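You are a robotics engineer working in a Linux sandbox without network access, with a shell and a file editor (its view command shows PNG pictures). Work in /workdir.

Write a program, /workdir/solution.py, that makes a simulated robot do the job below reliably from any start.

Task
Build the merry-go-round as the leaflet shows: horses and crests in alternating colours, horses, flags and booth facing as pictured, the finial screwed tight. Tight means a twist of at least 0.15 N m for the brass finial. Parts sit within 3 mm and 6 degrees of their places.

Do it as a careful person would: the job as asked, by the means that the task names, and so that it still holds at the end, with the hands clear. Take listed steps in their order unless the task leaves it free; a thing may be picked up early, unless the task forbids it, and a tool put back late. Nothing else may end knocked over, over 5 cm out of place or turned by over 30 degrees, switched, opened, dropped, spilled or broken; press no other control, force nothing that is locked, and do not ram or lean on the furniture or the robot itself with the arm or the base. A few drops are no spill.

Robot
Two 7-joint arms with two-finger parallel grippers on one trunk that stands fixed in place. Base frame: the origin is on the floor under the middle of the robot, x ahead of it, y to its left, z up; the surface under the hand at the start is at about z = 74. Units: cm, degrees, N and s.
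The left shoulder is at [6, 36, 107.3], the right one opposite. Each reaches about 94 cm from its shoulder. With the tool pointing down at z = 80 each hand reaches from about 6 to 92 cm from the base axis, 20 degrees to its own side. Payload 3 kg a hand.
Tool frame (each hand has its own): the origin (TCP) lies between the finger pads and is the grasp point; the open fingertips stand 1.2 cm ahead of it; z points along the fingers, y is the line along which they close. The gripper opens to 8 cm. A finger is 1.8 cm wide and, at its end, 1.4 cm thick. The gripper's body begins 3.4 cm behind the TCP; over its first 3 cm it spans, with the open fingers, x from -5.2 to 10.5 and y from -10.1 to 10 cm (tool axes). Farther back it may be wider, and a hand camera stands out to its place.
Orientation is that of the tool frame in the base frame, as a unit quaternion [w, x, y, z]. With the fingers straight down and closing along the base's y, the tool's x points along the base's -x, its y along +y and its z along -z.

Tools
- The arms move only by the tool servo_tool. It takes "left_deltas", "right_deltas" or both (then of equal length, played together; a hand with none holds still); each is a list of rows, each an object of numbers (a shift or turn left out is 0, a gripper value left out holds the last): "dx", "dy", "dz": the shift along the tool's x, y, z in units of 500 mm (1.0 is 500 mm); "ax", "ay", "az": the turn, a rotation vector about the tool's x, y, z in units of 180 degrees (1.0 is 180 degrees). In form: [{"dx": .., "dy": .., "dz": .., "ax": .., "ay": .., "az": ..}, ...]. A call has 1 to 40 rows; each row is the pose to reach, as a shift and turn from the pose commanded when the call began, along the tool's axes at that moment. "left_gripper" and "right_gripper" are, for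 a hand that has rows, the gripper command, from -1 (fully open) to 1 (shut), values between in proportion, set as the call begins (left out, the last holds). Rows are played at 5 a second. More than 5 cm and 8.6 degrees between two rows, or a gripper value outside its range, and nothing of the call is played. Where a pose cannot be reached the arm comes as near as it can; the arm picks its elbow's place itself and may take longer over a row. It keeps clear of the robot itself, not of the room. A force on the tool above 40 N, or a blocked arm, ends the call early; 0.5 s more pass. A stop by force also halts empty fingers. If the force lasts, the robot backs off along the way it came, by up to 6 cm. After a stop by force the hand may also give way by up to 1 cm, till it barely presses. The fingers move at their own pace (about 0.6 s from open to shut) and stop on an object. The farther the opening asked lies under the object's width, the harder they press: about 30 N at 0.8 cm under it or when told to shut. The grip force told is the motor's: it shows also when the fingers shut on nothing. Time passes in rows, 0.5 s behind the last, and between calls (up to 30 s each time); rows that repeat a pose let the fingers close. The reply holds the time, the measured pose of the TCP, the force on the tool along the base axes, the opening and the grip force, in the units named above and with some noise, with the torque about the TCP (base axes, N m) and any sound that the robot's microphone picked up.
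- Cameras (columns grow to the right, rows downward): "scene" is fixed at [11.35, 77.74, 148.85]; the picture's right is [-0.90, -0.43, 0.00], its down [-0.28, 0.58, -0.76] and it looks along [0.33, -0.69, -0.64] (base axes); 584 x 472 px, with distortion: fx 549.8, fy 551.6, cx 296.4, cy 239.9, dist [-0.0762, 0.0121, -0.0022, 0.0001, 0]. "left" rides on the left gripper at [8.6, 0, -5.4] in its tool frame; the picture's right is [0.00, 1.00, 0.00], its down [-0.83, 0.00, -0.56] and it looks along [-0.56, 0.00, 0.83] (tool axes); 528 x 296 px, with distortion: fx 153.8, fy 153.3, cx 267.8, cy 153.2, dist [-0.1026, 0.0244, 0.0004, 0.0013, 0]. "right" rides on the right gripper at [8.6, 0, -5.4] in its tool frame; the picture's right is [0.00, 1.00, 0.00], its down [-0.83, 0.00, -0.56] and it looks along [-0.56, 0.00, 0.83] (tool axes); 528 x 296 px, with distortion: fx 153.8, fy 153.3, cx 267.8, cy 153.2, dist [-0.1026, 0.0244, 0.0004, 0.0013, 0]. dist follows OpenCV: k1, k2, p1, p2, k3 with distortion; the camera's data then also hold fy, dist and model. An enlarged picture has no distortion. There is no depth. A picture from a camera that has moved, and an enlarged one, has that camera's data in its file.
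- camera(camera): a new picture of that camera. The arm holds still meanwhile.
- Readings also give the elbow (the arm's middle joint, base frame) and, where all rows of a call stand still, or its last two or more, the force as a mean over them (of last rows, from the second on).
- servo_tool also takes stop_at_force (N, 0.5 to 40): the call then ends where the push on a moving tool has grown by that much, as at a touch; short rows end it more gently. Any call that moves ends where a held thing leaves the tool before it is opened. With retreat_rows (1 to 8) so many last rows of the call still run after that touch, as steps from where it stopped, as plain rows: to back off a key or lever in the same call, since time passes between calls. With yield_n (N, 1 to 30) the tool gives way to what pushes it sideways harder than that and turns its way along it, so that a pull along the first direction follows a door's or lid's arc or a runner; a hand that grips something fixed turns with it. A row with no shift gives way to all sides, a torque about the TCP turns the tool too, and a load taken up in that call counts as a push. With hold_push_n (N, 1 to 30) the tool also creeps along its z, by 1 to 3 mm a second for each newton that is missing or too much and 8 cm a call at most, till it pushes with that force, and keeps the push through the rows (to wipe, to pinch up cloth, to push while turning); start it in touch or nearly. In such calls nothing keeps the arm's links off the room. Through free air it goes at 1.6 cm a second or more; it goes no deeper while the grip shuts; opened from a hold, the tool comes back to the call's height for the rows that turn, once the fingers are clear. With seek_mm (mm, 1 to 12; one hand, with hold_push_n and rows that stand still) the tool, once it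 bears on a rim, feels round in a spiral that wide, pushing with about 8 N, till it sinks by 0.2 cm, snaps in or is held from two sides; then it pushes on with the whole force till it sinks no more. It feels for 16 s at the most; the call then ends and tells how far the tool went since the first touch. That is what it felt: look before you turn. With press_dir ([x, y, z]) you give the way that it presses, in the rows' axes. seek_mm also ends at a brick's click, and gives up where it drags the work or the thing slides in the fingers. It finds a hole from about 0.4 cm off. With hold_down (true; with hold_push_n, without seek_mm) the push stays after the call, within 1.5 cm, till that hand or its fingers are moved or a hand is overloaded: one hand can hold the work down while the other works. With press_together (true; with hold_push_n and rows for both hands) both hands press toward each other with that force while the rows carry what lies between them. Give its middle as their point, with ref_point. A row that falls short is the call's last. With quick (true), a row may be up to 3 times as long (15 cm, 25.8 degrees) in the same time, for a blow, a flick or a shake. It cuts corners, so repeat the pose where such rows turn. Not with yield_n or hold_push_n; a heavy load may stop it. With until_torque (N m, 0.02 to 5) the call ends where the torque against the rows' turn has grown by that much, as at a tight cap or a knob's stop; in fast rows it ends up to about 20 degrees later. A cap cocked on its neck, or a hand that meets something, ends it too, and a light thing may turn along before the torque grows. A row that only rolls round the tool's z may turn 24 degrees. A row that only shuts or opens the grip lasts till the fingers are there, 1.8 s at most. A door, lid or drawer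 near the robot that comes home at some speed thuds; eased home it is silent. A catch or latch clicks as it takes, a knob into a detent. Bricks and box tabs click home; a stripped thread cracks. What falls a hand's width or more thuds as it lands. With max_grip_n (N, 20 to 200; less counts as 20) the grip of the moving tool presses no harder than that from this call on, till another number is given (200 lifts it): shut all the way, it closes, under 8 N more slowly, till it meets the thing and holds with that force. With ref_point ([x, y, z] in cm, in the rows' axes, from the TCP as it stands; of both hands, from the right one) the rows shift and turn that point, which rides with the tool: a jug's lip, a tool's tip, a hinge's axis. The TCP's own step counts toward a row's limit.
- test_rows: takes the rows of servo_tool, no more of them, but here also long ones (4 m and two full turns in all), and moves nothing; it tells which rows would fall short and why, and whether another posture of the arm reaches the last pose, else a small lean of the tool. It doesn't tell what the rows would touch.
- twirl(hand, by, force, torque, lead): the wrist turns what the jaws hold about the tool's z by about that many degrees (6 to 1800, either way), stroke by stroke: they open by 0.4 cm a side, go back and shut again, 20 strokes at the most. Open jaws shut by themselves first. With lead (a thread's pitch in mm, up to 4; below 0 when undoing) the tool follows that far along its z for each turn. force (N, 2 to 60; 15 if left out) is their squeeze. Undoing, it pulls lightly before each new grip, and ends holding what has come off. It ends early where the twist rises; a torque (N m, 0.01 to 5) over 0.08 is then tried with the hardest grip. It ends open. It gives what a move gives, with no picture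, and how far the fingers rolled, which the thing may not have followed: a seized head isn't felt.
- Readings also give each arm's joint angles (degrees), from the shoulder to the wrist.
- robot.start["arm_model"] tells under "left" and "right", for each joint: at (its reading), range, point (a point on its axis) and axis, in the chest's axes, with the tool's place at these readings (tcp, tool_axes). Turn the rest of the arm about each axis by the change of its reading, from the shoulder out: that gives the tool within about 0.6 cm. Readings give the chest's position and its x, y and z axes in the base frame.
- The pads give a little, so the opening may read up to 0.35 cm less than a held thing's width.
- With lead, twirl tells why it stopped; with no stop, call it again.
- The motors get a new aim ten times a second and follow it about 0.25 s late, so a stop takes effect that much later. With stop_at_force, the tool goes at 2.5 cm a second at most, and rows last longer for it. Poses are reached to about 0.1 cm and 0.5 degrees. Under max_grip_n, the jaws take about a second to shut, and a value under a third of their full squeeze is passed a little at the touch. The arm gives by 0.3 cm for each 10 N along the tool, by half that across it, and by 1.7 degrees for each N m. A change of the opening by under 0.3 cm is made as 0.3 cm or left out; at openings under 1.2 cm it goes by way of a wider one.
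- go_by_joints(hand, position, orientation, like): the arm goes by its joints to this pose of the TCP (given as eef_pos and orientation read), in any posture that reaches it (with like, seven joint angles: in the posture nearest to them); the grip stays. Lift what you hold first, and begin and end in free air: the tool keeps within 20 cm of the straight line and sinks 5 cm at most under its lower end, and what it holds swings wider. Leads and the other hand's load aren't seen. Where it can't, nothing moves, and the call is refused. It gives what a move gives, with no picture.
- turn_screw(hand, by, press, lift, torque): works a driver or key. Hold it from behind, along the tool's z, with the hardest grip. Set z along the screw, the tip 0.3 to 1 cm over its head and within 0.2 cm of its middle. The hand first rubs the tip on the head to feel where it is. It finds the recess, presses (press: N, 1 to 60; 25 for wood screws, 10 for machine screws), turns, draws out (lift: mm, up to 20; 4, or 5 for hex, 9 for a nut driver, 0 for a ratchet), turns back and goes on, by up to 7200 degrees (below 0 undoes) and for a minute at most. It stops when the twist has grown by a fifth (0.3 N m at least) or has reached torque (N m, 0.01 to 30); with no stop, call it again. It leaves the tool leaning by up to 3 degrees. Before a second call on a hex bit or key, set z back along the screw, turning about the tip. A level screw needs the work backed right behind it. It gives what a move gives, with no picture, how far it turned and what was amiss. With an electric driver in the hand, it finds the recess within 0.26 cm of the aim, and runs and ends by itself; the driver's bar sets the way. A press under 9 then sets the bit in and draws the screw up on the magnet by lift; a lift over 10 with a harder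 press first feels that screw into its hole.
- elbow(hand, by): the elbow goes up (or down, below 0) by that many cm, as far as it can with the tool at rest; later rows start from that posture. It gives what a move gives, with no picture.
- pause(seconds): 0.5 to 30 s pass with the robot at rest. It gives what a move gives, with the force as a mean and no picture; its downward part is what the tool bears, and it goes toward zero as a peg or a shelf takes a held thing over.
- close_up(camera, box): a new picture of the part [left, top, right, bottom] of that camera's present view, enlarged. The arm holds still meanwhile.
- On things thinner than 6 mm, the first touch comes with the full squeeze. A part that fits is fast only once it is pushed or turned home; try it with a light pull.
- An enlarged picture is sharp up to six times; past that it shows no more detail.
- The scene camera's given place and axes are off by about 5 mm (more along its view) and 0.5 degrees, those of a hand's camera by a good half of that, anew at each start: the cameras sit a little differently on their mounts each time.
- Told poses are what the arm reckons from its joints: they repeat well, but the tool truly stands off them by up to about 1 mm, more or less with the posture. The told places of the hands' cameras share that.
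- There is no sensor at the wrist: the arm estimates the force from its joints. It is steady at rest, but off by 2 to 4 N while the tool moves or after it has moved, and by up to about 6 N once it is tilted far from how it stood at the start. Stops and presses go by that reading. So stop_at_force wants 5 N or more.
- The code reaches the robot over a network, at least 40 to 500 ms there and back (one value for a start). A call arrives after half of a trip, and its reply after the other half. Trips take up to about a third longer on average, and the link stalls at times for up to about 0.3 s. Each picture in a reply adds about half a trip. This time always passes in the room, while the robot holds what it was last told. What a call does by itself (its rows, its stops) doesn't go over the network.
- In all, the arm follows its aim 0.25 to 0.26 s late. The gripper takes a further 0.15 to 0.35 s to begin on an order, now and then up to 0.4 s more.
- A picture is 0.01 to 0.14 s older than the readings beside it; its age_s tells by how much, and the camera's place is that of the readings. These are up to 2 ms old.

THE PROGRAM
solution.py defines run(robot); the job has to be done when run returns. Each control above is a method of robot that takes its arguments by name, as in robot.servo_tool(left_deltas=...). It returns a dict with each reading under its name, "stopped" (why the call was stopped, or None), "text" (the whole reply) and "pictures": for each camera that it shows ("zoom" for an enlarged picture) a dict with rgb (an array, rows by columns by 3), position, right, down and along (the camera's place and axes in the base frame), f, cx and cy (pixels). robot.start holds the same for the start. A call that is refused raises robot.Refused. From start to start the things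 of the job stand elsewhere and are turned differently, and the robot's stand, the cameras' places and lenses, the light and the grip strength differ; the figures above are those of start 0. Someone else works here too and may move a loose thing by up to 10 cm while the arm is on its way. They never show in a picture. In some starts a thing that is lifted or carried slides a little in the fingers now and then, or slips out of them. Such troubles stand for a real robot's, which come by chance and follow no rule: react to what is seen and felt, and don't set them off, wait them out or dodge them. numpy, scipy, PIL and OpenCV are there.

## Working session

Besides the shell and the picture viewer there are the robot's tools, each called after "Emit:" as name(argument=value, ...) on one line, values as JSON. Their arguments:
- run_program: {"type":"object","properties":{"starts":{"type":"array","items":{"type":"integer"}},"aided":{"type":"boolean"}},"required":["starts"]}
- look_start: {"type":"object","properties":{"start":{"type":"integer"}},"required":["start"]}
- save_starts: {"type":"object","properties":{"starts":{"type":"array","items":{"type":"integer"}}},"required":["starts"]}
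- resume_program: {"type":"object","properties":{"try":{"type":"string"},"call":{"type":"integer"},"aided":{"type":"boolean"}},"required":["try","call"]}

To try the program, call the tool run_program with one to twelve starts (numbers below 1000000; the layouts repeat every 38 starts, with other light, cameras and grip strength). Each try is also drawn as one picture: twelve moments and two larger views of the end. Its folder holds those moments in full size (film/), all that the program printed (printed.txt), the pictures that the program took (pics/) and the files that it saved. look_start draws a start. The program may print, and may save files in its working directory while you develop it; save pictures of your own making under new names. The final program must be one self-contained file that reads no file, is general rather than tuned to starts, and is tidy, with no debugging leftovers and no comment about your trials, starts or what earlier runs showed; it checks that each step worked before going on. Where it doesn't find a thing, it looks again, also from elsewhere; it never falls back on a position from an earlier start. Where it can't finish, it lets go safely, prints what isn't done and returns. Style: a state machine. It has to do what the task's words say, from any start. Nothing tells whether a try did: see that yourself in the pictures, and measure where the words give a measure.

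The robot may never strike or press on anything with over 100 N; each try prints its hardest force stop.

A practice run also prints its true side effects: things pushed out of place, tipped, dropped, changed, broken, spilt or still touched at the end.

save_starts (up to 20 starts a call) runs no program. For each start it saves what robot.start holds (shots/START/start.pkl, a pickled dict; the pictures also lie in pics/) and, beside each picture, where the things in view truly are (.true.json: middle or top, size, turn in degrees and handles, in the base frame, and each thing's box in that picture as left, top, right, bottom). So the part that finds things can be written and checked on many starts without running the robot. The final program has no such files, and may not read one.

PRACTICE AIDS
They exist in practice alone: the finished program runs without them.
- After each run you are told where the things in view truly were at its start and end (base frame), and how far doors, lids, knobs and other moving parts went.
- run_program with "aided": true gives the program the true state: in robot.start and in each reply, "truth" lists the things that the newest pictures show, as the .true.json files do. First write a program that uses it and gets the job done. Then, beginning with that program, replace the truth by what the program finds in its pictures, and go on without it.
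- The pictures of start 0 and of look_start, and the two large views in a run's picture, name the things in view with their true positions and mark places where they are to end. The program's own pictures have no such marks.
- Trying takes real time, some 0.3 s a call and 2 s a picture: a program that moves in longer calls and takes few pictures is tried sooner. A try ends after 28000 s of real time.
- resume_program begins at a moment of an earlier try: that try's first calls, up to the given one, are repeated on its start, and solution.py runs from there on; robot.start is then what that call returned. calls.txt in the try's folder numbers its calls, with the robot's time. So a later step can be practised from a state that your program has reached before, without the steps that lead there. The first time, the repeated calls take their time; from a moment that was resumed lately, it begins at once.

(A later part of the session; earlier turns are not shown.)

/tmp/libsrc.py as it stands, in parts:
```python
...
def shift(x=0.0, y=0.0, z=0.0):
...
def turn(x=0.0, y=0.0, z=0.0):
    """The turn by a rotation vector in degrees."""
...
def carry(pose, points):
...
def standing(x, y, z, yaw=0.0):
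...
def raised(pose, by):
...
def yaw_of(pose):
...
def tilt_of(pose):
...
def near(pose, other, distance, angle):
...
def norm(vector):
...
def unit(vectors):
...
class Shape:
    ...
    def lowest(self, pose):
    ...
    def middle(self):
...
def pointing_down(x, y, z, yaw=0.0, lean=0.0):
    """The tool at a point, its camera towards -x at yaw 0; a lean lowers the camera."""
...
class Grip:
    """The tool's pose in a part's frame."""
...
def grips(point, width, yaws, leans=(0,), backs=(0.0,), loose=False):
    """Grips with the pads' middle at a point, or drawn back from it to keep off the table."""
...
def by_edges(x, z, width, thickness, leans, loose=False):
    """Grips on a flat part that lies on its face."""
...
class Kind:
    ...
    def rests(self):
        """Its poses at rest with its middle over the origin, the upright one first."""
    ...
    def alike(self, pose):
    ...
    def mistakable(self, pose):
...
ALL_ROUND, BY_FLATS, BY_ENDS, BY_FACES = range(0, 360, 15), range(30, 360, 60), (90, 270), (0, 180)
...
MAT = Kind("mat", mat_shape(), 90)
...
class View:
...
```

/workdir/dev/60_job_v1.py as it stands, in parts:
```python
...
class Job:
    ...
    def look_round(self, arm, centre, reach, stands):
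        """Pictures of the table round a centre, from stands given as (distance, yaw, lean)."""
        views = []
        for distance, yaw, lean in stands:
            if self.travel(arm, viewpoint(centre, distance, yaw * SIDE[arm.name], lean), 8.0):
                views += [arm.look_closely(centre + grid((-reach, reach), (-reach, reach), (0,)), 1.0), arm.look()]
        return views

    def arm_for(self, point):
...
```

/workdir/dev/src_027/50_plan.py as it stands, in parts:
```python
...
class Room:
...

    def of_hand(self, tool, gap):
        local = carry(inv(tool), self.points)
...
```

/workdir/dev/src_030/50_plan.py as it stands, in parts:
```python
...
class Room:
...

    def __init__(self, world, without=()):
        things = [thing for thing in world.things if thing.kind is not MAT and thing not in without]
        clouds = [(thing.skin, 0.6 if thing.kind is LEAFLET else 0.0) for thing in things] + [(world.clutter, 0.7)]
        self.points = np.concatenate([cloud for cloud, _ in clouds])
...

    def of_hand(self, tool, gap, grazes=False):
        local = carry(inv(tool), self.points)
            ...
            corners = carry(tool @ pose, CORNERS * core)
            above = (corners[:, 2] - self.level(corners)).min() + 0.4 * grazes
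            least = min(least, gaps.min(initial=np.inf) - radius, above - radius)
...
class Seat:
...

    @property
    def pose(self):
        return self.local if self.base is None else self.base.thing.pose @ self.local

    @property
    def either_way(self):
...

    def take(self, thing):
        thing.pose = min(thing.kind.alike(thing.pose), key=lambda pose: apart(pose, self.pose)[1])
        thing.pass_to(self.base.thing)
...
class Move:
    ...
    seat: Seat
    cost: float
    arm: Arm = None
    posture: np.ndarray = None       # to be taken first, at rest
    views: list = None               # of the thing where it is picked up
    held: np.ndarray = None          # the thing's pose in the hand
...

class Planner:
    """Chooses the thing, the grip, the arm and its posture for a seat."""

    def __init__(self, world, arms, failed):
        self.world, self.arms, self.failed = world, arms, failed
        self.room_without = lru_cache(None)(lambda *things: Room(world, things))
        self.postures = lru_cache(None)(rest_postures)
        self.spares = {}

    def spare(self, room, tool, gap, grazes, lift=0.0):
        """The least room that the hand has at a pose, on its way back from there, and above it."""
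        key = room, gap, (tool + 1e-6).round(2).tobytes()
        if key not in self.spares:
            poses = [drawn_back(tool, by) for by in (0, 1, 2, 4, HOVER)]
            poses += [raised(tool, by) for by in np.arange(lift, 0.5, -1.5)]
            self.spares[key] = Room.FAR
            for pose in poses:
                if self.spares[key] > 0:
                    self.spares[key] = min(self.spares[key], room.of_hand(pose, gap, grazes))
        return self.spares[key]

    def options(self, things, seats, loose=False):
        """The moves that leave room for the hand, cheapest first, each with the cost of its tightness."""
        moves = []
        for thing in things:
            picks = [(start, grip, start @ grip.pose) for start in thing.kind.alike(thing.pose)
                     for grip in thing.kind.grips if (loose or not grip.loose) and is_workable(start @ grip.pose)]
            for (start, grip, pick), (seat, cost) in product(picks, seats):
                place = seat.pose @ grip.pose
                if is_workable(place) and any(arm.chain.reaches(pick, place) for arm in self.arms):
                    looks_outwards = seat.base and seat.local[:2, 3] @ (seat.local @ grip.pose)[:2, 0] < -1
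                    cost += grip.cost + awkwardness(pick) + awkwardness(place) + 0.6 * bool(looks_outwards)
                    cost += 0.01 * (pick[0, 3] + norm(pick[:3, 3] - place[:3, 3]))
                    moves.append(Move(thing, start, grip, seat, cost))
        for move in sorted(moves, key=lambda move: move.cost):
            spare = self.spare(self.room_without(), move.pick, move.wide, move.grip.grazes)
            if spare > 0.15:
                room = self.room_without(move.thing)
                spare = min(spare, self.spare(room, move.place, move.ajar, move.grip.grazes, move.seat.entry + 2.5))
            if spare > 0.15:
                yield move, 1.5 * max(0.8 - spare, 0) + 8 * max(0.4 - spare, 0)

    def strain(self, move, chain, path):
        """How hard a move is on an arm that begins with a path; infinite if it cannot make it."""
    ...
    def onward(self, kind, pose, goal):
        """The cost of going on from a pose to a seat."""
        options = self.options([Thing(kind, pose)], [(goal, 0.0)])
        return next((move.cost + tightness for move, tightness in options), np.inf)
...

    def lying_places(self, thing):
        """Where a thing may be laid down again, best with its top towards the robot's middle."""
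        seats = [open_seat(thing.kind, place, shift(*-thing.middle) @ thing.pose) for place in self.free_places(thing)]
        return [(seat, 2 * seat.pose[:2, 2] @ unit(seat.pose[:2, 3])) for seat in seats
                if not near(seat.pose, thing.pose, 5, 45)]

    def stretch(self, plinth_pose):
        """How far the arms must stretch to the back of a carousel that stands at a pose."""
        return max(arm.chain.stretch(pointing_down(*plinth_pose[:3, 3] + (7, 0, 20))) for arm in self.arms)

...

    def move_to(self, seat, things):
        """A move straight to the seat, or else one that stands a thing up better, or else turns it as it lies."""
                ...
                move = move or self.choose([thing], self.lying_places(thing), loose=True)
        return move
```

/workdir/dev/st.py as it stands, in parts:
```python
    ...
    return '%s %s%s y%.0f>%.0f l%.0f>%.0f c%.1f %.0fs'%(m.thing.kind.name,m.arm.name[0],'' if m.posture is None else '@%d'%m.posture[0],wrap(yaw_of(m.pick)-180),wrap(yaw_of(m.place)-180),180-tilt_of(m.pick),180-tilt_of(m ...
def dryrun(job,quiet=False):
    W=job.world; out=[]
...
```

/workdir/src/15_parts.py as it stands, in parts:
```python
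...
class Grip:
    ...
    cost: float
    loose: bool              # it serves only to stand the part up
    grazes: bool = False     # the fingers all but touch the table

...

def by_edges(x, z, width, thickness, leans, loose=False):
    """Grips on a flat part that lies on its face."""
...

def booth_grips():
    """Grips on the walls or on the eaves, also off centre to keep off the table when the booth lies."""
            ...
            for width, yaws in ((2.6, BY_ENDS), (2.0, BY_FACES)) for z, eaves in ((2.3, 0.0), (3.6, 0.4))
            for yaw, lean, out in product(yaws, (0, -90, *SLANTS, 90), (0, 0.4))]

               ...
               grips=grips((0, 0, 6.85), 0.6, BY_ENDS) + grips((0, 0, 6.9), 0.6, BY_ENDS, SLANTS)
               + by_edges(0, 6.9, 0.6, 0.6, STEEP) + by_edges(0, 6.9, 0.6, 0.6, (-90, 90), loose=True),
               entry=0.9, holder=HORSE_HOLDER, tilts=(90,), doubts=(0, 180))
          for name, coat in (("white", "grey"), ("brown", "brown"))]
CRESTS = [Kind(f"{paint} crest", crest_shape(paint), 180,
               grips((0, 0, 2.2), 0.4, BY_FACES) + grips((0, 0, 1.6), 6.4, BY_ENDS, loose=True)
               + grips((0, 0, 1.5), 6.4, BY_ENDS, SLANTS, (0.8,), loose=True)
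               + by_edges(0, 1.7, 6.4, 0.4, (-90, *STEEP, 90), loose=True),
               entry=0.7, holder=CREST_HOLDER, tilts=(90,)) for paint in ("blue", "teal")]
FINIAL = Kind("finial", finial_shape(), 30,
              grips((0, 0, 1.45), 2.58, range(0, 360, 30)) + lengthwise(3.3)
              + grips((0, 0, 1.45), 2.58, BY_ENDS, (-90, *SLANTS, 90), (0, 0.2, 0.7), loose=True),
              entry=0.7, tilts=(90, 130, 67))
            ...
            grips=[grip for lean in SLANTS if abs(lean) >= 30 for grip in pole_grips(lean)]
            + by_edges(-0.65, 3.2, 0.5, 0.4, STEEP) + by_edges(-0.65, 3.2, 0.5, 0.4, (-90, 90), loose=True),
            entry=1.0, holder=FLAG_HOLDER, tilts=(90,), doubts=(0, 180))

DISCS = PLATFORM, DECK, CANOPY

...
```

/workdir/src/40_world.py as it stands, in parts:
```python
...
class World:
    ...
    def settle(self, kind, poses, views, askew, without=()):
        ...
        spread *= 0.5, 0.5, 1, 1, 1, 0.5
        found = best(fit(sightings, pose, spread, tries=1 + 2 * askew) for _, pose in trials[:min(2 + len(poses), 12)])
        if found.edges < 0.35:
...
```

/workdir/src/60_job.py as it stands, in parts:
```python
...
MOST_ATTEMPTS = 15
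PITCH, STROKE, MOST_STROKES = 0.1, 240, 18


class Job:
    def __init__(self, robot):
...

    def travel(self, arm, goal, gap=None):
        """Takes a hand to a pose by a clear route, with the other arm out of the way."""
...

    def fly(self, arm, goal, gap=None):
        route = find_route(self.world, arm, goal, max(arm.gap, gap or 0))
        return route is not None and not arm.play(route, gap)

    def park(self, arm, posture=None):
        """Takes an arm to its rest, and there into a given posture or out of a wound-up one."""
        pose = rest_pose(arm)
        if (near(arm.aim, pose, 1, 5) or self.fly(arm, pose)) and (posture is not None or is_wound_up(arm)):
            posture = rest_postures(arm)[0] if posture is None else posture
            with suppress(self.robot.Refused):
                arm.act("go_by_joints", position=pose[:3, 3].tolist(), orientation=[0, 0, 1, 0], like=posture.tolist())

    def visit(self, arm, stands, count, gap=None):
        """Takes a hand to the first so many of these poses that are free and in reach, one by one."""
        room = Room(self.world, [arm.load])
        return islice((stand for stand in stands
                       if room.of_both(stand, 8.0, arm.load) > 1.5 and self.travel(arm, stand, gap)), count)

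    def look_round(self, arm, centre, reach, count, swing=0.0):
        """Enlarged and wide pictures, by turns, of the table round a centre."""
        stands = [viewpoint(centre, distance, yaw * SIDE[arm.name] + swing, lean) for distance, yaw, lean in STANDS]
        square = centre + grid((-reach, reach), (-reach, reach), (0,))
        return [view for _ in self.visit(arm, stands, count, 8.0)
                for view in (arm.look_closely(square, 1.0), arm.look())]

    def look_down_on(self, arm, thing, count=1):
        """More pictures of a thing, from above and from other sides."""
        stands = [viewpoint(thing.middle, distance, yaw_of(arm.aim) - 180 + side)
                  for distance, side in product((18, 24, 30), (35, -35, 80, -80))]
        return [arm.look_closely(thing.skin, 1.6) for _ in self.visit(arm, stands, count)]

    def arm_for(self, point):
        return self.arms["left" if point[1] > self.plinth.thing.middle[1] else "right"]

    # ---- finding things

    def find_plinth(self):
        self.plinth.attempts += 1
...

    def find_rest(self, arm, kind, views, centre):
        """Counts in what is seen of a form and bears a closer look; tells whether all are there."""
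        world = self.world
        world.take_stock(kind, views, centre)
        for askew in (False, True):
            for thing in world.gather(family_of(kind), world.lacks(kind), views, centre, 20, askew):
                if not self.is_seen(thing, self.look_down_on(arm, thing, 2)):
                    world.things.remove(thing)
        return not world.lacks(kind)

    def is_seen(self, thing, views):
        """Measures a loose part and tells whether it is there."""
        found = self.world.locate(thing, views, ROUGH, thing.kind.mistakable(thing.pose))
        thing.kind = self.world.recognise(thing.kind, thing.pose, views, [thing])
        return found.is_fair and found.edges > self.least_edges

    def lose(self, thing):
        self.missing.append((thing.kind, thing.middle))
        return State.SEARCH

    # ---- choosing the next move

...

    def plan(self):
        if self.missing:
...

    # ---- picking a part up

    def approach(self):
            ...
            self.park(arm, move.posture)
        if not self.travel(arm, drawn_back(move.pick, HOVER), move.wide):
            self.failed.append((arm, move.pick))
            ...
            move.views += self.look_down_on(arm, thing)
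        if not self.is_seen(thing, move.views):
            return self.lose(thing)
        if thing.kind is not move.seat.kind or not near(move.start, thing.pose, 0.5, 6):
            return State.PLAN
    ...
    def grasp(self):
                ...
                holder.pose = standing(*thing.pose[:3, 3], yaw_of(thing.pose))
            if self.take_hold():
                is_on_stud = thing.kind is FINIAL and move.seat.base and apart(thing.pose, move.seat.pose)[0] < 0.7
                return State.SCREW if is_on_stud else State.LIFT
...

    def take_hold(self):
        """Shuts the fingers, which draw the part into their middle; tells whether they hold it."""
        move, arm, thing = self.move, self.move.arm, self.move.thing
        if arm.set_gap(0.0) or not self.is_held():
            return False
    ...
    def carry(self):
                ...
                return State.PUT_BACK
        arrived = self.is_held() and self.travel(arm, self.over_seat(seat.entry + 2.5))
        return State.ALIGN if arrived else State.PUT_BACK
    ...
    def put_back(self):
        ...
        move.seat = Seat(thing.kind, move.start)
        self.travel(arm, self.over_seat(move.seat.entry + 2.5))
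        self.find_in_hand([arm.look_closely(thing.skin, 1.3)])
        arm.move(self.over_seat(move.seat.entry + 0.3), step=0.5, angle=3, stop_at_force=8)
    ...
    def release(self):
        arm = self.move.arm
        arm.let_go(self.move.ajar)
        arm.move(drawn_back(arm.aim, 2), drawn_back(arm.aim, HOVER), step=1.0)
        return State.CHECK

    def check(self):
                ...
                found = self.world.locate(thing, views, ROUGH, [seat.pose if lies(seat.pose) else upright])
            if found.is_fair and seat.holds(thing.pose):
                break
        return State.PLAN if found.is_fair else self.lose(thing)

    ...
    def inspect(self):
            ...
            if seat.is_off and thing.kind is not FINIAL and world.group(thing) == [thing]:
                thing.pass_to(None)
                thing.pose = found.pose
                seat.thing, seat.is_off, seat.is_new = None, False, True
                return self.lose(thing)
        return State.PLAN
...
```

```bash
cd /workdir/dev; python - <<'E'
from ed import *
sub('40','''trials[:min(2 + len(poses), 12)])''','''trials[:2 + len(poses)])''')
E
cat > r8.py <<'E'
from st import *
for r in ['030_start34','030_start32','030_start33','030_start28','030_start29','030_start30','027_start84','027_start90','027_start92','027_start96','027_start86']:
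    V=getviews(r); out=[]
    for f in many(rdir(r)+'/fits.pkl'):
        if f['kind']!='booth' or f['pose'] is None: continue
        W=World(74.0)
        for k,p,me in f['world']:
            t=W.add(KINDS[k],p)
            if me: th=t
        vs=[asview(V[k]) for k in f['views']]
        fits=[W.measure(BOOTH.shape,p,vs,CLOSE,[th],tries=0) for p in (f['pose'],f['pose']@turn(z=180))]
        most=max(x.support for x in fits)+1e-9
        m=[x.merit-max(x.edges-0.5,0)*(1-x.support/most) for x in fits]
        out.append('%d:%.2f'%(f['views'][-1],m[0]-m[1]))
    print(r[-2:],' '.join(out))
E
python r8.py
```

```text
34 605:0.28 609:0.31 605:0.25 613:0.36 616:0.34 618:0.33 625:0.31 688:-0.06 706:-0.11 715:0.24 724:0.09
32 1073:0.19 1079:0.00 1081:0.00 1085:-0.00 1089:0.00 1091:-0.00 1096:0.00 1105:0.23 1109:0.32 1105:0.29 1113:0.38 1116:0.35 1118:0.32 1126:0.30 1129:0.23 1187:0.10
33 540:0.25 544:0.30 540:0.25 548:0.37 551:0.38 553:0.37 559:0.34 614:-0.02
28 664:0.24 667:-0.00 669:-0.00 673:0.00 676:0.00 678:0.00 683:0.00 689:0.25 693:0.30 689:0.29 697:0.09 697:0.26 700:0.29 702:0.26 711:0.27 955:0.14
29 671:0.17 675:0.26 671:0.16 679:0.28 682:0.37 684:0.37 689:0.29 748:0.11
30 653:0.13 657:0.00 653:0.09 661:-0.00 664:0.00 666:0.00 671:0.15 680:0.22 684:0.41 680:0.22 688:0.35 691:0.32 693:0.36 701:0.32 764:0.07
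84 798:0.14 802:0.00 798:0.10 814:0.15 818:-0.00 814:0.11 830:0.15 834:0.00 830:0.10 846:0.15 850:0.00 846:0.10 862:0.15 866:-0.00 862:0.11 878:0.14 882:-0.00 878:0.11 894:0.13 898:-0.00 894:0.09 910:0.14 914:0.00 910:0.09 926:0.14 930:0.00 926:0.11 942:0.15 946:-0.00 942:0.10 958:0.14 962:-0.00 958:0.09 974:0.16 978:-0.00 974:0.10
90 624:0.24 628:0.25 624:0.20 632:0.36 635:0.47 637:0.33 645:0.33 707:0.13
92 726:-0.02 735:-0.03 739:-0.00 735:-0.03 743:0.00 743:0.00 746:0.00 748:0.00 756:0.00 759:0.10 765:0.00 767:-0.00 771:-0.00 774:0.00 776:0.00 781:-0.00 790:0.19 794:0.15 790:0.21 798:0.25 801:0.35 803:0.33 810:0.32 813:0.22 876:0.08
96 753:0.19 755:-0.00 759:0.00 762:0.00 764:0.00 773:0.22 776:0.20 900:0.34 1584:0.36 900:0.36 1588:0.28 1625:0.36 1627:0.31 1634:0.32 1634:0.33 2428:0.34
86 843:0.13 845:0.15 849:0.17 852:0.25 854:0.28 859:0.21 862:0.17 865:0.00 867:0.05 871:0.09 874:0.10 876:0.09 884:0.00 984:0.11
```

```bash
cd /workdir/dev; cat > e32.py <<'E'
from ed import *
# ---- grips
between_('15','def by_edges(','def booth_grips','''def by_edges(x, z, width, thickness, leans, slant=0.0, loose=False):
    """Grips on a flat part that lies on its face, closing across it at a slant to its x."""
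    def offset(yaw, lean):
        reach = 0.45 * (1 + abs(np.cos(np.radians(lean))) + abs(np.sin(np.radians(lean))))
        return np.sign(lean * (yaw - 180)) * (reach + 0.1 - thickness / 2)

    return [Grip(shift(x, 0, z) @ turn(y=-slant) @ pointing_down(0, offset(yaw, lean), 0, yaw, lean) @ shift(z=-0.4),
                 width, 3.0, loose, True) for yaw in BY_ENDS for lean in leans]


def anyhow(thickness, pinches, spots):
    """Loose grips on a flat part that has tumbled: across it at (x, z, width, slant), or on its faces at (x, z)."""
    leans = -120, -90, -60, 60, 90, 120
    across = [by_edges(x, z, width, thickness, leans, slant, True) for x, z, width, slant in pinches]
    faces = [grips((x, 0, z), thickness, BY_FACES, range(-150, 181, 30), loose=True) for x, z in spots]
    return [replace(grip, cost=3.5) for some in across + faces for grip in some]


''')
sub('15','''(0, -90, *SLANTS, 90), (0, 0.4))]''','''(0, -90, *SLANTS, 90), (0, 0.4, 0.75))]''')
sub('15','''               + by_edges(0, 6.9, 0.6, 0.6, STEEP) + by_edges(0, 6.9, 0.6, 0.6, (-90, 90), loose=True),
''','''               + by_edges(0, 6.9, 0.6, 0.6, STEEP)
               + anyhow(0.6, [(0, 6.9, 0.6, 0), (0, 0.3, 1.2, 0), (-0.1, 3.1, 4.36, 0), (0, 3.03, 4.35, -29),
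                              (0.1, 3.14, 5.49, 32), (-0.24, 3.57, 5.44, 50)], [(0, 6.9), (0, 0.6)]),
''')
sub('15','''               + by_edges(0, 1.7, 6.4, 0.4, (-90, *STEEP, 90), loose=True),
''','''               + by_edges(0, 1.7, 6.4, 0.4, STEEP, loose=True)
               + anyhow(0.4, [(0, 1.5, 6.4, 0), (0, -0.3, 2.0, 0), (0, 1.6, 3.2, 90), (2.45, 1.62, 1.75, 90)],
                        [(0, 1.3), (2.3, 1.5)]),
''')
sub('15','''            + by_edges(-0.65, 3.2, 0.5, 0.4, STEEP) + by_edges(-0.65, 3.2, 0.5, 0.4, (-90, 90), loose=True),
''','''            + by_edges(-0.65, 3.2, 0.5, 0.4, STEEP)
            + anyhow(0.4, [(-0.65, 3.2, 0.5, 0), (0, 0.47, 2.4, 0), (0.6, 6.1, 3.0, 0), (0.7, 0.47, 0.94, 90)],
                     [(0, 0.6), (0.2, 6.1)]),
''')
sub('15','''BY_ENDS, (-90, *SLANTS, 90), (0, 0.2, 0.7), loose=True),''','''BY_ENDS, (-115, -100, -85, *SLANTS, 85, 100, 115), (0, 0.2, 0.7), loose=True),''')
sub('15','''    loose: bool              # it serves only to stand the part up''','''    loose: bool              # it serves only to stand the part up or to lay it elsewhere''')
sub('15','''    grazes: bool = False     # the fingers all but touch the table''','''    grazes: bool = False     # the fingers all but touch what the part lies on''')
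# ---- room
sub('50','''    def __init__(self, world, without=()):
        things = [thing for thing in world.things if thing.kind is not MAT and thing not in without]
        clouds = [(thing.skin, 0.6 if thing.kind is LEAFLET else 0.0) for thing in things] + [(world.clutter, 0.7)]''','''    def __init__(self, world, without=(), margin=0.6):
        things = [thing for thing in world.things if thing.kind is not MAT and thing not in without]
        clouds = [(thing.skin, margin * (thing.kind is LEAFLET)) for thing in things] + [(world.clutter, margin)]''')
sub('50','''    def of_hand(self, tool, gap, grazes=False):''','''    def of_hand(self, tool, gap):''')
sub('50','''.min() + 0.4 * grazes''','''.min()''')
sub('50','''    cost: float
    arm: Arm = None
''','''    cost: float
    wide: float = None               # the opening on the way in
    arm: Arm = None
''')
sub('50','''    @property
    def wide(self):
        return min(self.grip.width + 2.0, 8.0)

''','')
between_('50','class Planner:','    def strain(self, move','''class Planner:
    """Chooses the thing, the grip, the arm and its posture for a seat."""

    LEAST_ROOM = 0.15

    def __init__(self, world, arms, failed, margin):
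        self.world, self.arms, self.failed = world, arms, failed
        self.room_without = lru_cache(None)(lambda *things: Room(world, things, margin))
        self.postures = lru_cache(None)(rest_postures)
        self.spares = {}

    def spare(self, room, tool, grip, gap, lift=0.0):
        """The least room that the hand has at a pose, on its way back from there, and above it."""
        tool = raised(tool, 0.4 * grip.grazes)
        key = room, gap, (tool + 1e-6).round(2).tobytes()
        if key not in self.spares:
            poses = [drawn_back(tool, by) for by in (0, 1, 2, 4, HOVER)]
            poses += [raised(tool, by) for by in np.arange(lift, 0.5, -1.5)]
            self.spares[key] = Room.FAR
            for pose in poses:
                if self.spares[key] > 0:
                    self.spares[key] = min(self.spares[key], room.of_hand(pose, gap))
        return self.spares[key]

    def opening(self, room, pick, grip):
        """The room at a pick with the fingers' opening; that is a narrow one only if it leaves more room."""
        wide, narrow = min(grip.width + 2.0, 8.0), max(grip.width + 1.0, 1.5)
        return max((self.spare(room, pick, grip, gap), gap) for gap in (wide, narrow))

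    def picks(self, thing, loose):
        poses = ((start, grip, start @ grip.pose) for start in thing.kind.alike(thing.pose)
                 for grip in thing.kind.grips if loose or not grip.loose)
        return [(start, grip, pick) for start, grip, pick in poses
                if is_workable(pick) and any(arm.chain.reaches(pick) for arm in self.arms)]

    def options(self, things, seats, loose=False):
        """The moves that leave room for the hand, cheapest first, each with the cost of its tightness."""
        moves = []
        for thing in things:
            for (start, grip, pick), (seat, cost) in product(self.picks(thing, loose), seats):
                place = seat.pose @ grip.pose
                if is_workable(place) and any(arm.chain.reaches(pick, place) for arm in self.arms):
                    looks_outwards = seat.base and seat.local[:2, 3] @ (seat.local @ grip.pose)[:2, 0] < -1
                    cost += grip.cost + awkwardness(pick) + awkwardness(place) + 0.6 * bool(looks_outwards)
                    cost += 0.01 * (pick[0, 3] + norm(pick[:3, 3] - place[:3, 3]))
                    moves.append(Move(thing, start, grip, seat, cost))
        for move in sorted(moves, key=lambda move: move.cost):
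            spare, move.wide = self.opening(self.room_without(), move.pick, move.grip)
            if spare > self.LEAST_ROOM:
                room = self.room_without(move.thing)
                spare = min(spare, self.spare(room, move.place, move.grip, move.ajar, move.seat.entry + 2.5))
            if spare > self.LEAST_ROOM:
                yield move, 1.5 * max(0.8 - spare, 0) + 8 * max(0.4 - spare, 0)

''')
between_('50','    def lying_places','    def stretch(self, plinth_pose','''    def lying_places(self, thing):
        """Where a thing may be laid down again: best flat, and with its top towards the robot's middle."""
        poses = [(0.0, rest) for rest in thing.kind.rests()[1:] if tilt_of(rest) < 100]
        poses.append((1.0, shift(*-thing.middle) @ thing.pose))
        seats = [(open_seat(thing.kind, place, pose), cost) for place in self.free_places(thing) for cost, pose in poses]
        return [(seat, cost + 2 * seat.pose[:2, 2] @ unit(seat.pose[:2, 3])) for seat, cost in seats
                if not near(seat.pose, thing.pose, 5, 35)]

''')
between_('50','    def move_to(self','\n        return move','''    def move_aside(self, thing, goal):
        """A move that stands a thing up better for its seat, or else lays it down where it is easier to take."""
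        move = self.choose([thing], self.resting_places(thing, goal), loose=True)
        if move is None and tilt_of(thing.pose) > 10:
            return self.choose([thing], self.lying_places(thing), loose=True)
        return move

    def blocker(self, thing):
        """The small part that must go before the hand has room at a thing, if there is one."""
        others = [other for other in self.world.things
                  if other.kind.tilts and other is not thing and self.world.group(other) == [other]]
        others = sorted(others, key=lambda other: norm(other.middle - thing.middle))[:5]
        for count, last in enumerate([None, *others]):
            room = self.room_without(*others[:count])
            if any(self.opening(room, pick, grip)[0] > 0.3 for _, grip, pick in self.picks(thing, True)):
                return last
        return None

    def make_way(self, thing, seats):
        """A move that takes a blocker aside, or to an empty seat of its own."""
        other = self.blocker(thing)
        if other is None:
            return None
        own = [seat for seat in seats if seat.kind is other.kind and seat.base.thing]
        return (self.move_aside(other, own[-1] if own else None)
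                or self.choose([other], [(seat, 0.0) for seat in own if seat.thing is None]))

    def move_to(self, seat, things):
        """A move straight to the seat, or else one that brings a thing nearer to that."""
        move = self.choose(things, [(seat, 0.0)])
        for thing in things:
            move = move or self.move_aside(thing, seat)''')
E
python e32.py; tail -32 ../src/50_plan.py
```

```text
        """A move that stands a thing up better for its seat, or else lays it down where it is easier to take."""
        move = self.choose([thing], self.resting_places(thing, goal), loose=True)
        if move is None and tilt_of(thing.pose) > 10:
            return self.choose([thing], self.lying_places(thing), loose=True)
        return move

    def blocker(self, thing):
        """The small part that must go before the hand has room at a thing, if there is one."""
        others = [other for other in self.world.things
                  if other.kind.tilts and other is not thing and self.world.group(other) == [other]]
        others = sorted(others, key=lambda other: norm(other.middle - thing.middle))[:5]
        for count, last in enumerate([None, *others]):
            room = self.room_without(*others[:count])
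            if any(self.opening(room, pick, grip)[0] > 0.3 for _, grip, pick in self.picks(thing, True)):
                return last
        return None

    def make_way(self, thing, seats):
        """A move that takes a blocker aside, or to an empty seat of its own."""
        other = self.blocker(thing)
        if other is None:
            return None
        own = [seat for seat in seats if seat.kind is other.kind and seat.base.thing]
        return (self.move_aside(other, own[-1] if own else None)
                or self.choose([other], [(seat, 0.0) for seat in own if seat.thing is None]))

    def move_to(self, seat, things):
        """A move straight to the seat, or else one that brings a thing nearer to that."""
        move = self.choose(things, [(seat, 0.0)])
        for thing in things:
            move = move or self.move_aside(thing, seat)
        return move
```

```bash
cd /workdir/dev; cat > e33.py <<'E'
from ed import *
sub('50','''[(world.clutter, margin)]''','''[(world.clutter, 0.7)]''')
between_('50','    def make_way','    def move_to(self','''    def make_way(self, thing, seats):
        """A move that takes the blocker of a thing aside, or else early to a socket of its own."""
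        other = self.blocker(thing)
        if other is None:
            return None
        aside = [(seat, cost) for seat, cost in self.resting_places(other, None)
                 if norm(seat.pose[:3, 3] - thing.middle) > 12]
        own = [(seat, 0.0) for seat in seats if seat.kind is other.kind and seat.base.thing and not seat.thing]
        return self.choose([other], aside) or self.choose([other], own if other.kind.holder and not other.carrier else [])

''')
sub('50','''        """The cost of going on from a pose to a seat."""
''','''        """The cost of going on from a pose to a seat, if there is one to go to."""
        if goal is None:
            return 0.0
''')
sub('50','''    def take(self, thing):
        thing.pose = min(''','''    def vacate(self):
        self.thing.pass_to(None)
        self.thing, self.is_new, self.is_off = None, True, False

    def take(self, thing):
        thing.pose = min(''')
# ---- job
between_('60','    def travel(self','    def visit(self','''    def fly(self, arm, goal, gap=None):
        route = find_route(self.world, arm, goal, max(arm.gap, gap or 0))
        return route is not None and not arm.play(route, gap)

    def is_free(self, arm, tool):
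        return Room(self.world, [arm.load]).of_both(tool, 8.0, arm.load) > 1.5

    def sidestep(self, arm):
        """Takes a hand that has no way to its rest a little way in some direction, mostly to its own side."""
        stands = (shift(*step) @ arm.aim for step in RANDOM.normal((0, 7 * SIDE[arm.name], 3), 5, (12, 3)))
        return any(self.is_free(arm, stand) and self.fly(arm, stand) for stand in stands)

    def park(self, arm, posture=None):
        """Takes an arm to its rest, and there into a given posture or out of a wound-up one; tells whether it got there."""
        pose, sidesteps = rest_pose(arm), 0
        while not (near(arm.aim, pose, 1, 5) or self.fly(arm, pose)):
            sidesteps += 1
            if sidesteps > 4 or not self.sidestep(arm):
                return False
        if posture is not None or is_wound_up(arm):
            posture = rest_postures(arm)[0] if posture is None else posture
            with suppress(self.robot.Refused):
                arm.act("go_by_joints", position=pose[:3, 3].tolist(), orientation=[0, 0, 1, 0], like=posture.tolist())
        return True

    def travel(self, arm, goal, gap=None):
        """Takes a hand to a pose by a clear route, with the other arm out of the way."""
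        for other in self.arms.values():
            if other is not arm:
                self.park(other)
        return self.fly(arm, goal, gap)

    def get_to(self, arm, goal, gap=None, posture=None):
        """Travels to a pose; if there is no direct route, by way of the arm's rest."""
        return self.travel(arm, goal, gap) or self.park(arm, posture) and self.travel(arm, goal, gap)

''')
sub('60','''        room = Room(self.world, [arm.load])
        return islice((stand for stand in stands
                       if room.of_both(stand, 8.0, arm.load) > 1.5 and self.travel(arm, stand, gap)), count)''','''        return islice((stand for stand in stands if self.is_free(arm, stand) and self.travel(arm, stand, gap)), count)''')
sub('60','''        return [arm.look_closely(thing.skin, 1.6) for _ in self.visit(arm, stands, count)]''','''        return [arm.look_closely(np.r_[thing.skin, ball(thing.middle, 3)], 1.5) for _ in self.visit(arm, stands, count)]''')
between_('60','    def find_rest','    def lose(self','''    def find_rest(self, arm, kind, views, centre):
        """Counts in what is seen of a form and bears a closer look; tells whether all are there."""
        world = self.world
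        world.take_stock(kind, views, centre)
        for askew in (False, True):
            for thing in world.gather(family_of(kind), world.lacks(kind), views, centre, 20, askew):
                if not self.is_seen(arm, thing, self.look_down_on(arm, thing, 2)):
                    world.things.remove(thing)
        return not world.lacks(kind)

    def is_seen(self, arm, thing, views):
        """Measures a loose part and tells whether it is there, as it was thought to be or otherwise."""
        found = self.world.locate(thing, views, ROUGH, thing.kind.mistakable(thing.pose))
        if not (found.is_fair and found.edges > self.least_edges):
            views += self.look_down_on(arm, thing, 2) if len(views) < 2 else []
            if thing.kind is PLINTH or not self.world.resettle(thing, views, self.least_edges):
                return False
        thing.kind = self.world.recognise(thing.kind, thing.pose, views, [thing])
        return True

''')
between_('60','    def plan(self):','    # ---- picking a part up','''    def moves_for(self, seat):
        """Moves towards filling a seat, or None in their stead, the most pressing first."""
        world, plinth = self.world, self.plinth.thing
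        planner = Planner(world, self.arms.values(), self.failed, 0.6 if seat.attempts < 4 else -0.2)
        if seat is self.seats[0] and seat.attempts < 3 and not planner.is_handy(plinth):
            yield planner.choose([plinth], planner.handy_places(plinth))
        for thing in world.things:
            if thing.kind.tilts and thing.carrier is None and norm((thing.middle - plinth.middle)[:2]) < 12:
                yield planner.move_to(seat, [thing]) if thing.kind is seat.kind else planner.move_aside(thing, None)
                yield planner.make_way(thing, self.seats)
        yield planner.move_to(seat, self.free(seat.kind))
        for thing in self.free(seat.kind):
            yield planner.make_way(thing, self.seats)

    def plan(self):
        if self.missing:
            return State.SEARCH
        seat = self.next_seat()
        if (seat is None or seat.kind is COLUMN) and any(other.thing and other.is_new for other in self.seats):
            return State.INSPECT
        if seat is None or seat.attempts >= MOST_ATTEMPTS:
            return State.FINISH
        seat.attempts += 1
        self.move = next(filter(None, self.moves_for(seat)), None)
        if self.move:
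            for other in self.seats:
                if other.thing is self.move.thing:
                    other.vacate()
            return State.APPROACH
        seat.attempts += 2
        self.failed = []
        self.missing.append((seat.kind, [*self.free(seat.kind), self.plinth.thing][0].middle))
        return State.SEARCH

''')
sub('60','''        if not self.travel(arm, drawn_back(move.pick, HOVER), move.wide):''','''        if not self.get_to(arm, drawn_back(move.pick, HOVER), move.wide, move.posture):''')
sub('60','''        if not self.is_seen(thing, move.views):
            return self.lose(thing)
''','''        if not self.is_seen(arm, thing, move.views):
            if thing.kind is not PLINTH:
                self.world.things.remove(thing)
            return self.lose(thing)
''')
sub('60','''            if self.take_hold():
                is_on_stud''','''            if self.take_hold(FULL_GRIP):
                is_on_stud''')
sub('60','''    def take_hold(self):''','''    def take_hold(self, force):''')
sub('60','''        if arm.set_gap(0.0) or not self.is_held():''','''        if arm.set_gap(0.0, max_grip_n=force) or not self.is_held():''')
sub('60','''            if self.take_hold():
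                return State.SCREW''','''            if self.take_hold(SCREW_GRIP):
                return State.SCREW''')
sub('60','''PITCH, STROKE, MOST_STROKES = 0.1, 240, 18
''','''PITCH, STROKE, MOST_STROKES = 0.1, 240, 18
# Grip forces in N. With the lesser one the fingers slide on the tight finial before the plinth turns along.
FULL_GRIP, SCREW_GRIP = 200, 32
''')
sub('60','''        arrived = self.is_held() and self.travel(arm, self.over_seat(seat.entry + 2.5))''','''        arrived = self.is_held() and self.get_to(arm, self.over_seat(seat.entry + 2.5))''')
sub('60','''        self.travel(arm, self.over_seat(move.seat.entry + 2.5))
        self.find_in_hand''','''        self.get_to(arm, self.over_seat(move.seat.entry + 2.5))
        self.find_in_hand''')
sub('60','''            if found.is_fair and seat.holds(thing.pose):
                break
        return State.PLAN if found.is_fair else self.lose(thing)''','''            if found.is_fair and seat.holds(thing.pose):
                return State.PLAN
        return State.PLAN if self.is_seen(arm, thing, views) else self.lose(thing)''')
sub('60','''        arm = self.move.arm
        stands = [viewpoint(middle, distance, yaw, lean) for distance, lean in ((26, 25), (30, 10))
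                  for yaw in (-70 * SIDE[arm.name], 0, 70 * SIDE[arm.name])]
        views = [arm.look_closely(skin, 1.05) for _ in self.visit(arm, stands, 3)]
''','''        views = []
        for arm in sorted(self.arms.values(), key=lambda arm: near(arm.aim, rest_pose(arm), 1, 5)):
            stands = [viewpoint(middle, distance, yaw * SIDE[arm.name], lean)
                      for distance, lean in ((26, 25), (30, 10)) for yaw in (-15, -75)]
            views += [arm.look_closely(skin, 1.05) for _ in self.visit(arm, stands, 2)]
''')
sub('60','''                thing.pass_to(None)
                thing.pose = found.pose
                seat.thing, seat.is_off, seat.is_new = None, False, True
''','''                seat.vacate()
                thing.pose = found.pose
''')
E
python e33.py; cat dr.py; ls ../runs | tr '\n' ' ' | tail -c 900
```

```text
from st import *
import os
for d in sorted(sum((glob.glob('/workdir/runs/'+a+'*') for a in sys.argv[1:]),[])):
    r=d.split('/')[-1]; f=sorted(glob.glob(d+'/st/*_PLAN.pkl'))[0]; job=loadstate(r,int(os.path.basename(f)[:4]))
    for s,l in zip(job.seats[-3:],(BOOTH_SEAT,*FLAG_SEATS)): s.local=l
    t=time.time(); p=job.plinth.thing.middle[:2].round(); out=dryrun(job,True)
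    print(r[9:],p,'%.0fs'%(time.time()-t),'; '.join(out),flush=True)
003_start7 004_start3 005_start3 006_start3 007_start7 008_start7 009_start1 010_start1 011_start0 011_start11 011_start13 011_start15 011_start17 011_start18 011_start20 011_start24 011_start35 011_start6 012_start1 013_start1 014_start1 015_start1 016_start1 017_start1 018_start1 019_start1 020_start1 021_start1 022_start1 023_start1 024_start1 025_start0 025_start20 025_start3 025_start7 026_start40 026_start42 026_start43 026_start46 026_start47 026_start48 026_start50 026_start52 026_start54 026_start57 026_start59 026_start60 027_start76 027_start78 027_start79 027_start81 027_start84 027_start85 027_start86 027_start90 027_start92 027_start96 027_start97 027_start98 028_start79 029_start23 029_start25 030_start26 030_start27 030_start28 030_start29 030_start30 030_start31 030_start32 030_start33 030_start34 030_start36 030_start61 030_start63 
```

```bash
cd /workdir/dev; python - <<'E'
s=open('st.py').read(); i=s.index('def dryrun')
s=s[:i]+'''def goto(job,m):
    a=m.arm
    if m.posture is not None: a.aim=rest_pose(a); j=m.posture
    else: j=a.joints
    p=Path([a.aim],[j]).on_to(a.chain,raised(m.pick,10),m.pick,raised(m.pick,10),raised(m.place,10),m.place,drawn_back(m.place,6))
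    for o in job.arms.values():
        o.aim=rest_pose(o); o.readings[o.name+'_joint angles']=rest_postures(o)[0]
    if p: a.aim=p.poses[-1]; a.readings[a.name+'_joint angles']=p.postures[-1]
def land(W,th,pose):
    k=th.kind; mid=carry(pose,k.shape.middle); t=tilt_of(pose)
    if t<20: return standing(*pose[:2,3],W.level(pose[:3,3]),yaw_of(pose))
    if k.holder and abs(pose[2,1])<0.99:
        f=pose[:3,1]*(np.sign(pose[2,1]) or 1); ax=np.cross(f,(0,0,1)); pose=shift(*mid)@turn(*(unit(ax)*np.degrees(np.arccos(f[2]))))@shift(*-mid)@pose
    return raised(pose,float(W.level(mid))-k.shape.lowest(pose))
def dryrun(job,quiet=False,upto=99):
    W=job.world; out=[]; job.is_tight=True; job.failed=[]; fails=0
    for n in range(60):
        seat=job.next_seat()
        if seat is None or job.seats.index(seat)>=upto: break
        if not job.free(seat.kind): W.add(seat.kind,seat.pose); out.append('unseen '+seat.kind.name); continue
        t=time.time(); seat.attempts+=1; m=next(filter(None,job.moves_for(seat)),None)
        if not quiet or m is None or (m.seat is not seat and m.thing.kind is not PLINTH) or m.cost>5 or time.time()-t>10: out.append(('' if m is None or m.seat is seat else 'SEAT ' if m.seat in job.seats else 'REST%d '%tilt_of(m.seat.pose))+(seat.kind.name+' ' if m is None else '')+show(m,t))
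        if m is None: seat.attempts+=2
        if m is None and seat.attempts>5 or seat.attempts>9: job.free(seat.kind)[-1].pose=seat.pose; out.append('GIVEUP')
        if m is None: continue
        for o in job.seats:
            if o.thing is m.thing: o.vacate()
        goto(job,m); m.thing.pose=m.seat.pose if m.seat.base or m.thing.kind is PLINTH else land(W,m.thing,m.seat.pose)
    return out
'''
open('st.py','w').write(s)
s=open('dr.py').read()
s=s.replace("    t=time.time(); p=","""    for th in job.world.all_of(FINIAL):
        fix={'030_start36':((57.94,-8.37),-150),'030_start63':((41.3,-32.75),-20)}.get(r)
        if fix: th.pose=standing(*fix[0],job.world.table,fix[1])@FINIAL.rests()[2]
    t=time.time(); p=""")
open('dr.py','w').write(s)
E
(timeout 570 python dr.py 030_start31 030_start36 030_start63 030_start26 030_start27 > /tmp/d1.txt 2>&1 &  timeout 570 python dr.py 030_start32 030_start34 030_start61 026_start46 026_start54 > /tmp/d2.txt 2>&1; wait); cat /tmp/d1.txt /tmp/d2.txt | cut -c1-600
```

```text
26 [53.  3.] 18s 
27 [63. 14.] 14s REST10 finial r y92>0 l44>35 c5.5 3s
31 [61.  1.] 21s teal crest NONE 3s; REST87 booth r y66>-24 l2>2 c5.0 7s; booth r y-25>173 l33>55 c5.1 1s
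36 [71. 10.] 49s REST0 teal crest r y0>0 l25>25 c4.6 1s; REST0 blue crest r y90>90 l0>0 c3.0 2s; finial NONE 5s; finial NONE 5s; GIVEUP; REST0 booth r y154>90 l47>40 c8.0 20s
63 [62.  8.] 17s REST90 finial r y70>-30 l30>10 c3.3 2s; REST10 finial r y-30>60 l30>50 c5.1 5s
46 [ 68. -11.] 18s REST0 booth r y105>60 l48>40 c8.2 8s
54 [64. -3.] 25s REST0 teal crest r y-0>1 l0>0 c2.4 1s; REST0 booth r@59 y-7>-90 l28>60 c8.3 15s
32 [ 53. -11.] 20s REST90 finial r y30>60 l30>0 c0.4 4s; REST10 finial r y-30>0 l30>50 c5.4 5s
34 [51. -1.] 18s REST10 finial r y121>30 l23>55 c8.5 2s
61 [57.  7.] 22s REST0 teal crest r y1>-0 l0>0 c2.2 0s; REST90 finial r y56>60 l30>0 c0.6 3s; REST10 finial r y-30>60 l30>50 c5.0 4s
```

```bash
cd /workdir; wc -l src/*.py; cat dev/cfg.txt; ls dev; ls runs | tail -30
```

```text
    20 src/00_head.py
   230 src/10_geo.py
   255 src/15_parts.py
   306 src/20_fit.py
   239 src/30_arm.py
   326 src/40_world.py
   406 src/50_plan.py
   550 src/60_job.py
  2332 total
{'limit':3600,'skip':8,'drops':{61:{2:0.5,10:0.3},63:{1:0.6,18:0.3},26:{7:0.3,17:0.4},27:{0:0.4,11:0.6},28:{16:0.3,19:0.6},29:{8:0.3,15:0.3},30:{5:0.92,13:0.9}}}
60_job_v1.py
an.sh
b1.py
b2.py
b3.py
b4.py
b5.py
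b6.py
c1.py
cfg.txt
dr.py
e1.py
e2.py
e3.py
e31.py
e32.py
e33.py
e4.py
e5.py
ed.py
f1.py
f2.py
f3.py
h1.py
h2.py
lib.py
m1.py
m10.py
m11.py
m12.py
m13.py
m14.py
m15.py
m2.py
m3.py
m4.py
m5.py
m6.py
m7.py
m8.py
m9.py
mont.py
mv.py
p1.py
p2.py
p3.py
p4.py
p5.py
p6.py
p7.py
p8.py
pre.py
q1.py
q2.py
q3.py
q4.py
q5.py
q6.py
q7.py
q8.py
q9.py
r1.py
r2.py
r3.py
r4.py
r5.py
r6.py
r7.py
r8.py
sf.py
show.py
sl.py
src_027
src_030
st.py
sv.py
t1.py
t2.py
t3.py
t4.py
t5.py
t6.py
tail.py
tail0.py
vf.py
x1.py
x2.py
xp.py
026_start57
026_start59
026_start60
027_start76
027_start78
027_start79
027_start81
027_start84
027_start85
027_start86
027_start90
027_start92
027_start96
027_start97
027_start98
028_start79
029_start23
029_start25
030_start26
030_start27
030_start28
030_start29
030_start30
030_start31
030_start32
030_start33
030_start34
030_start36
030_start61
030_start63
```

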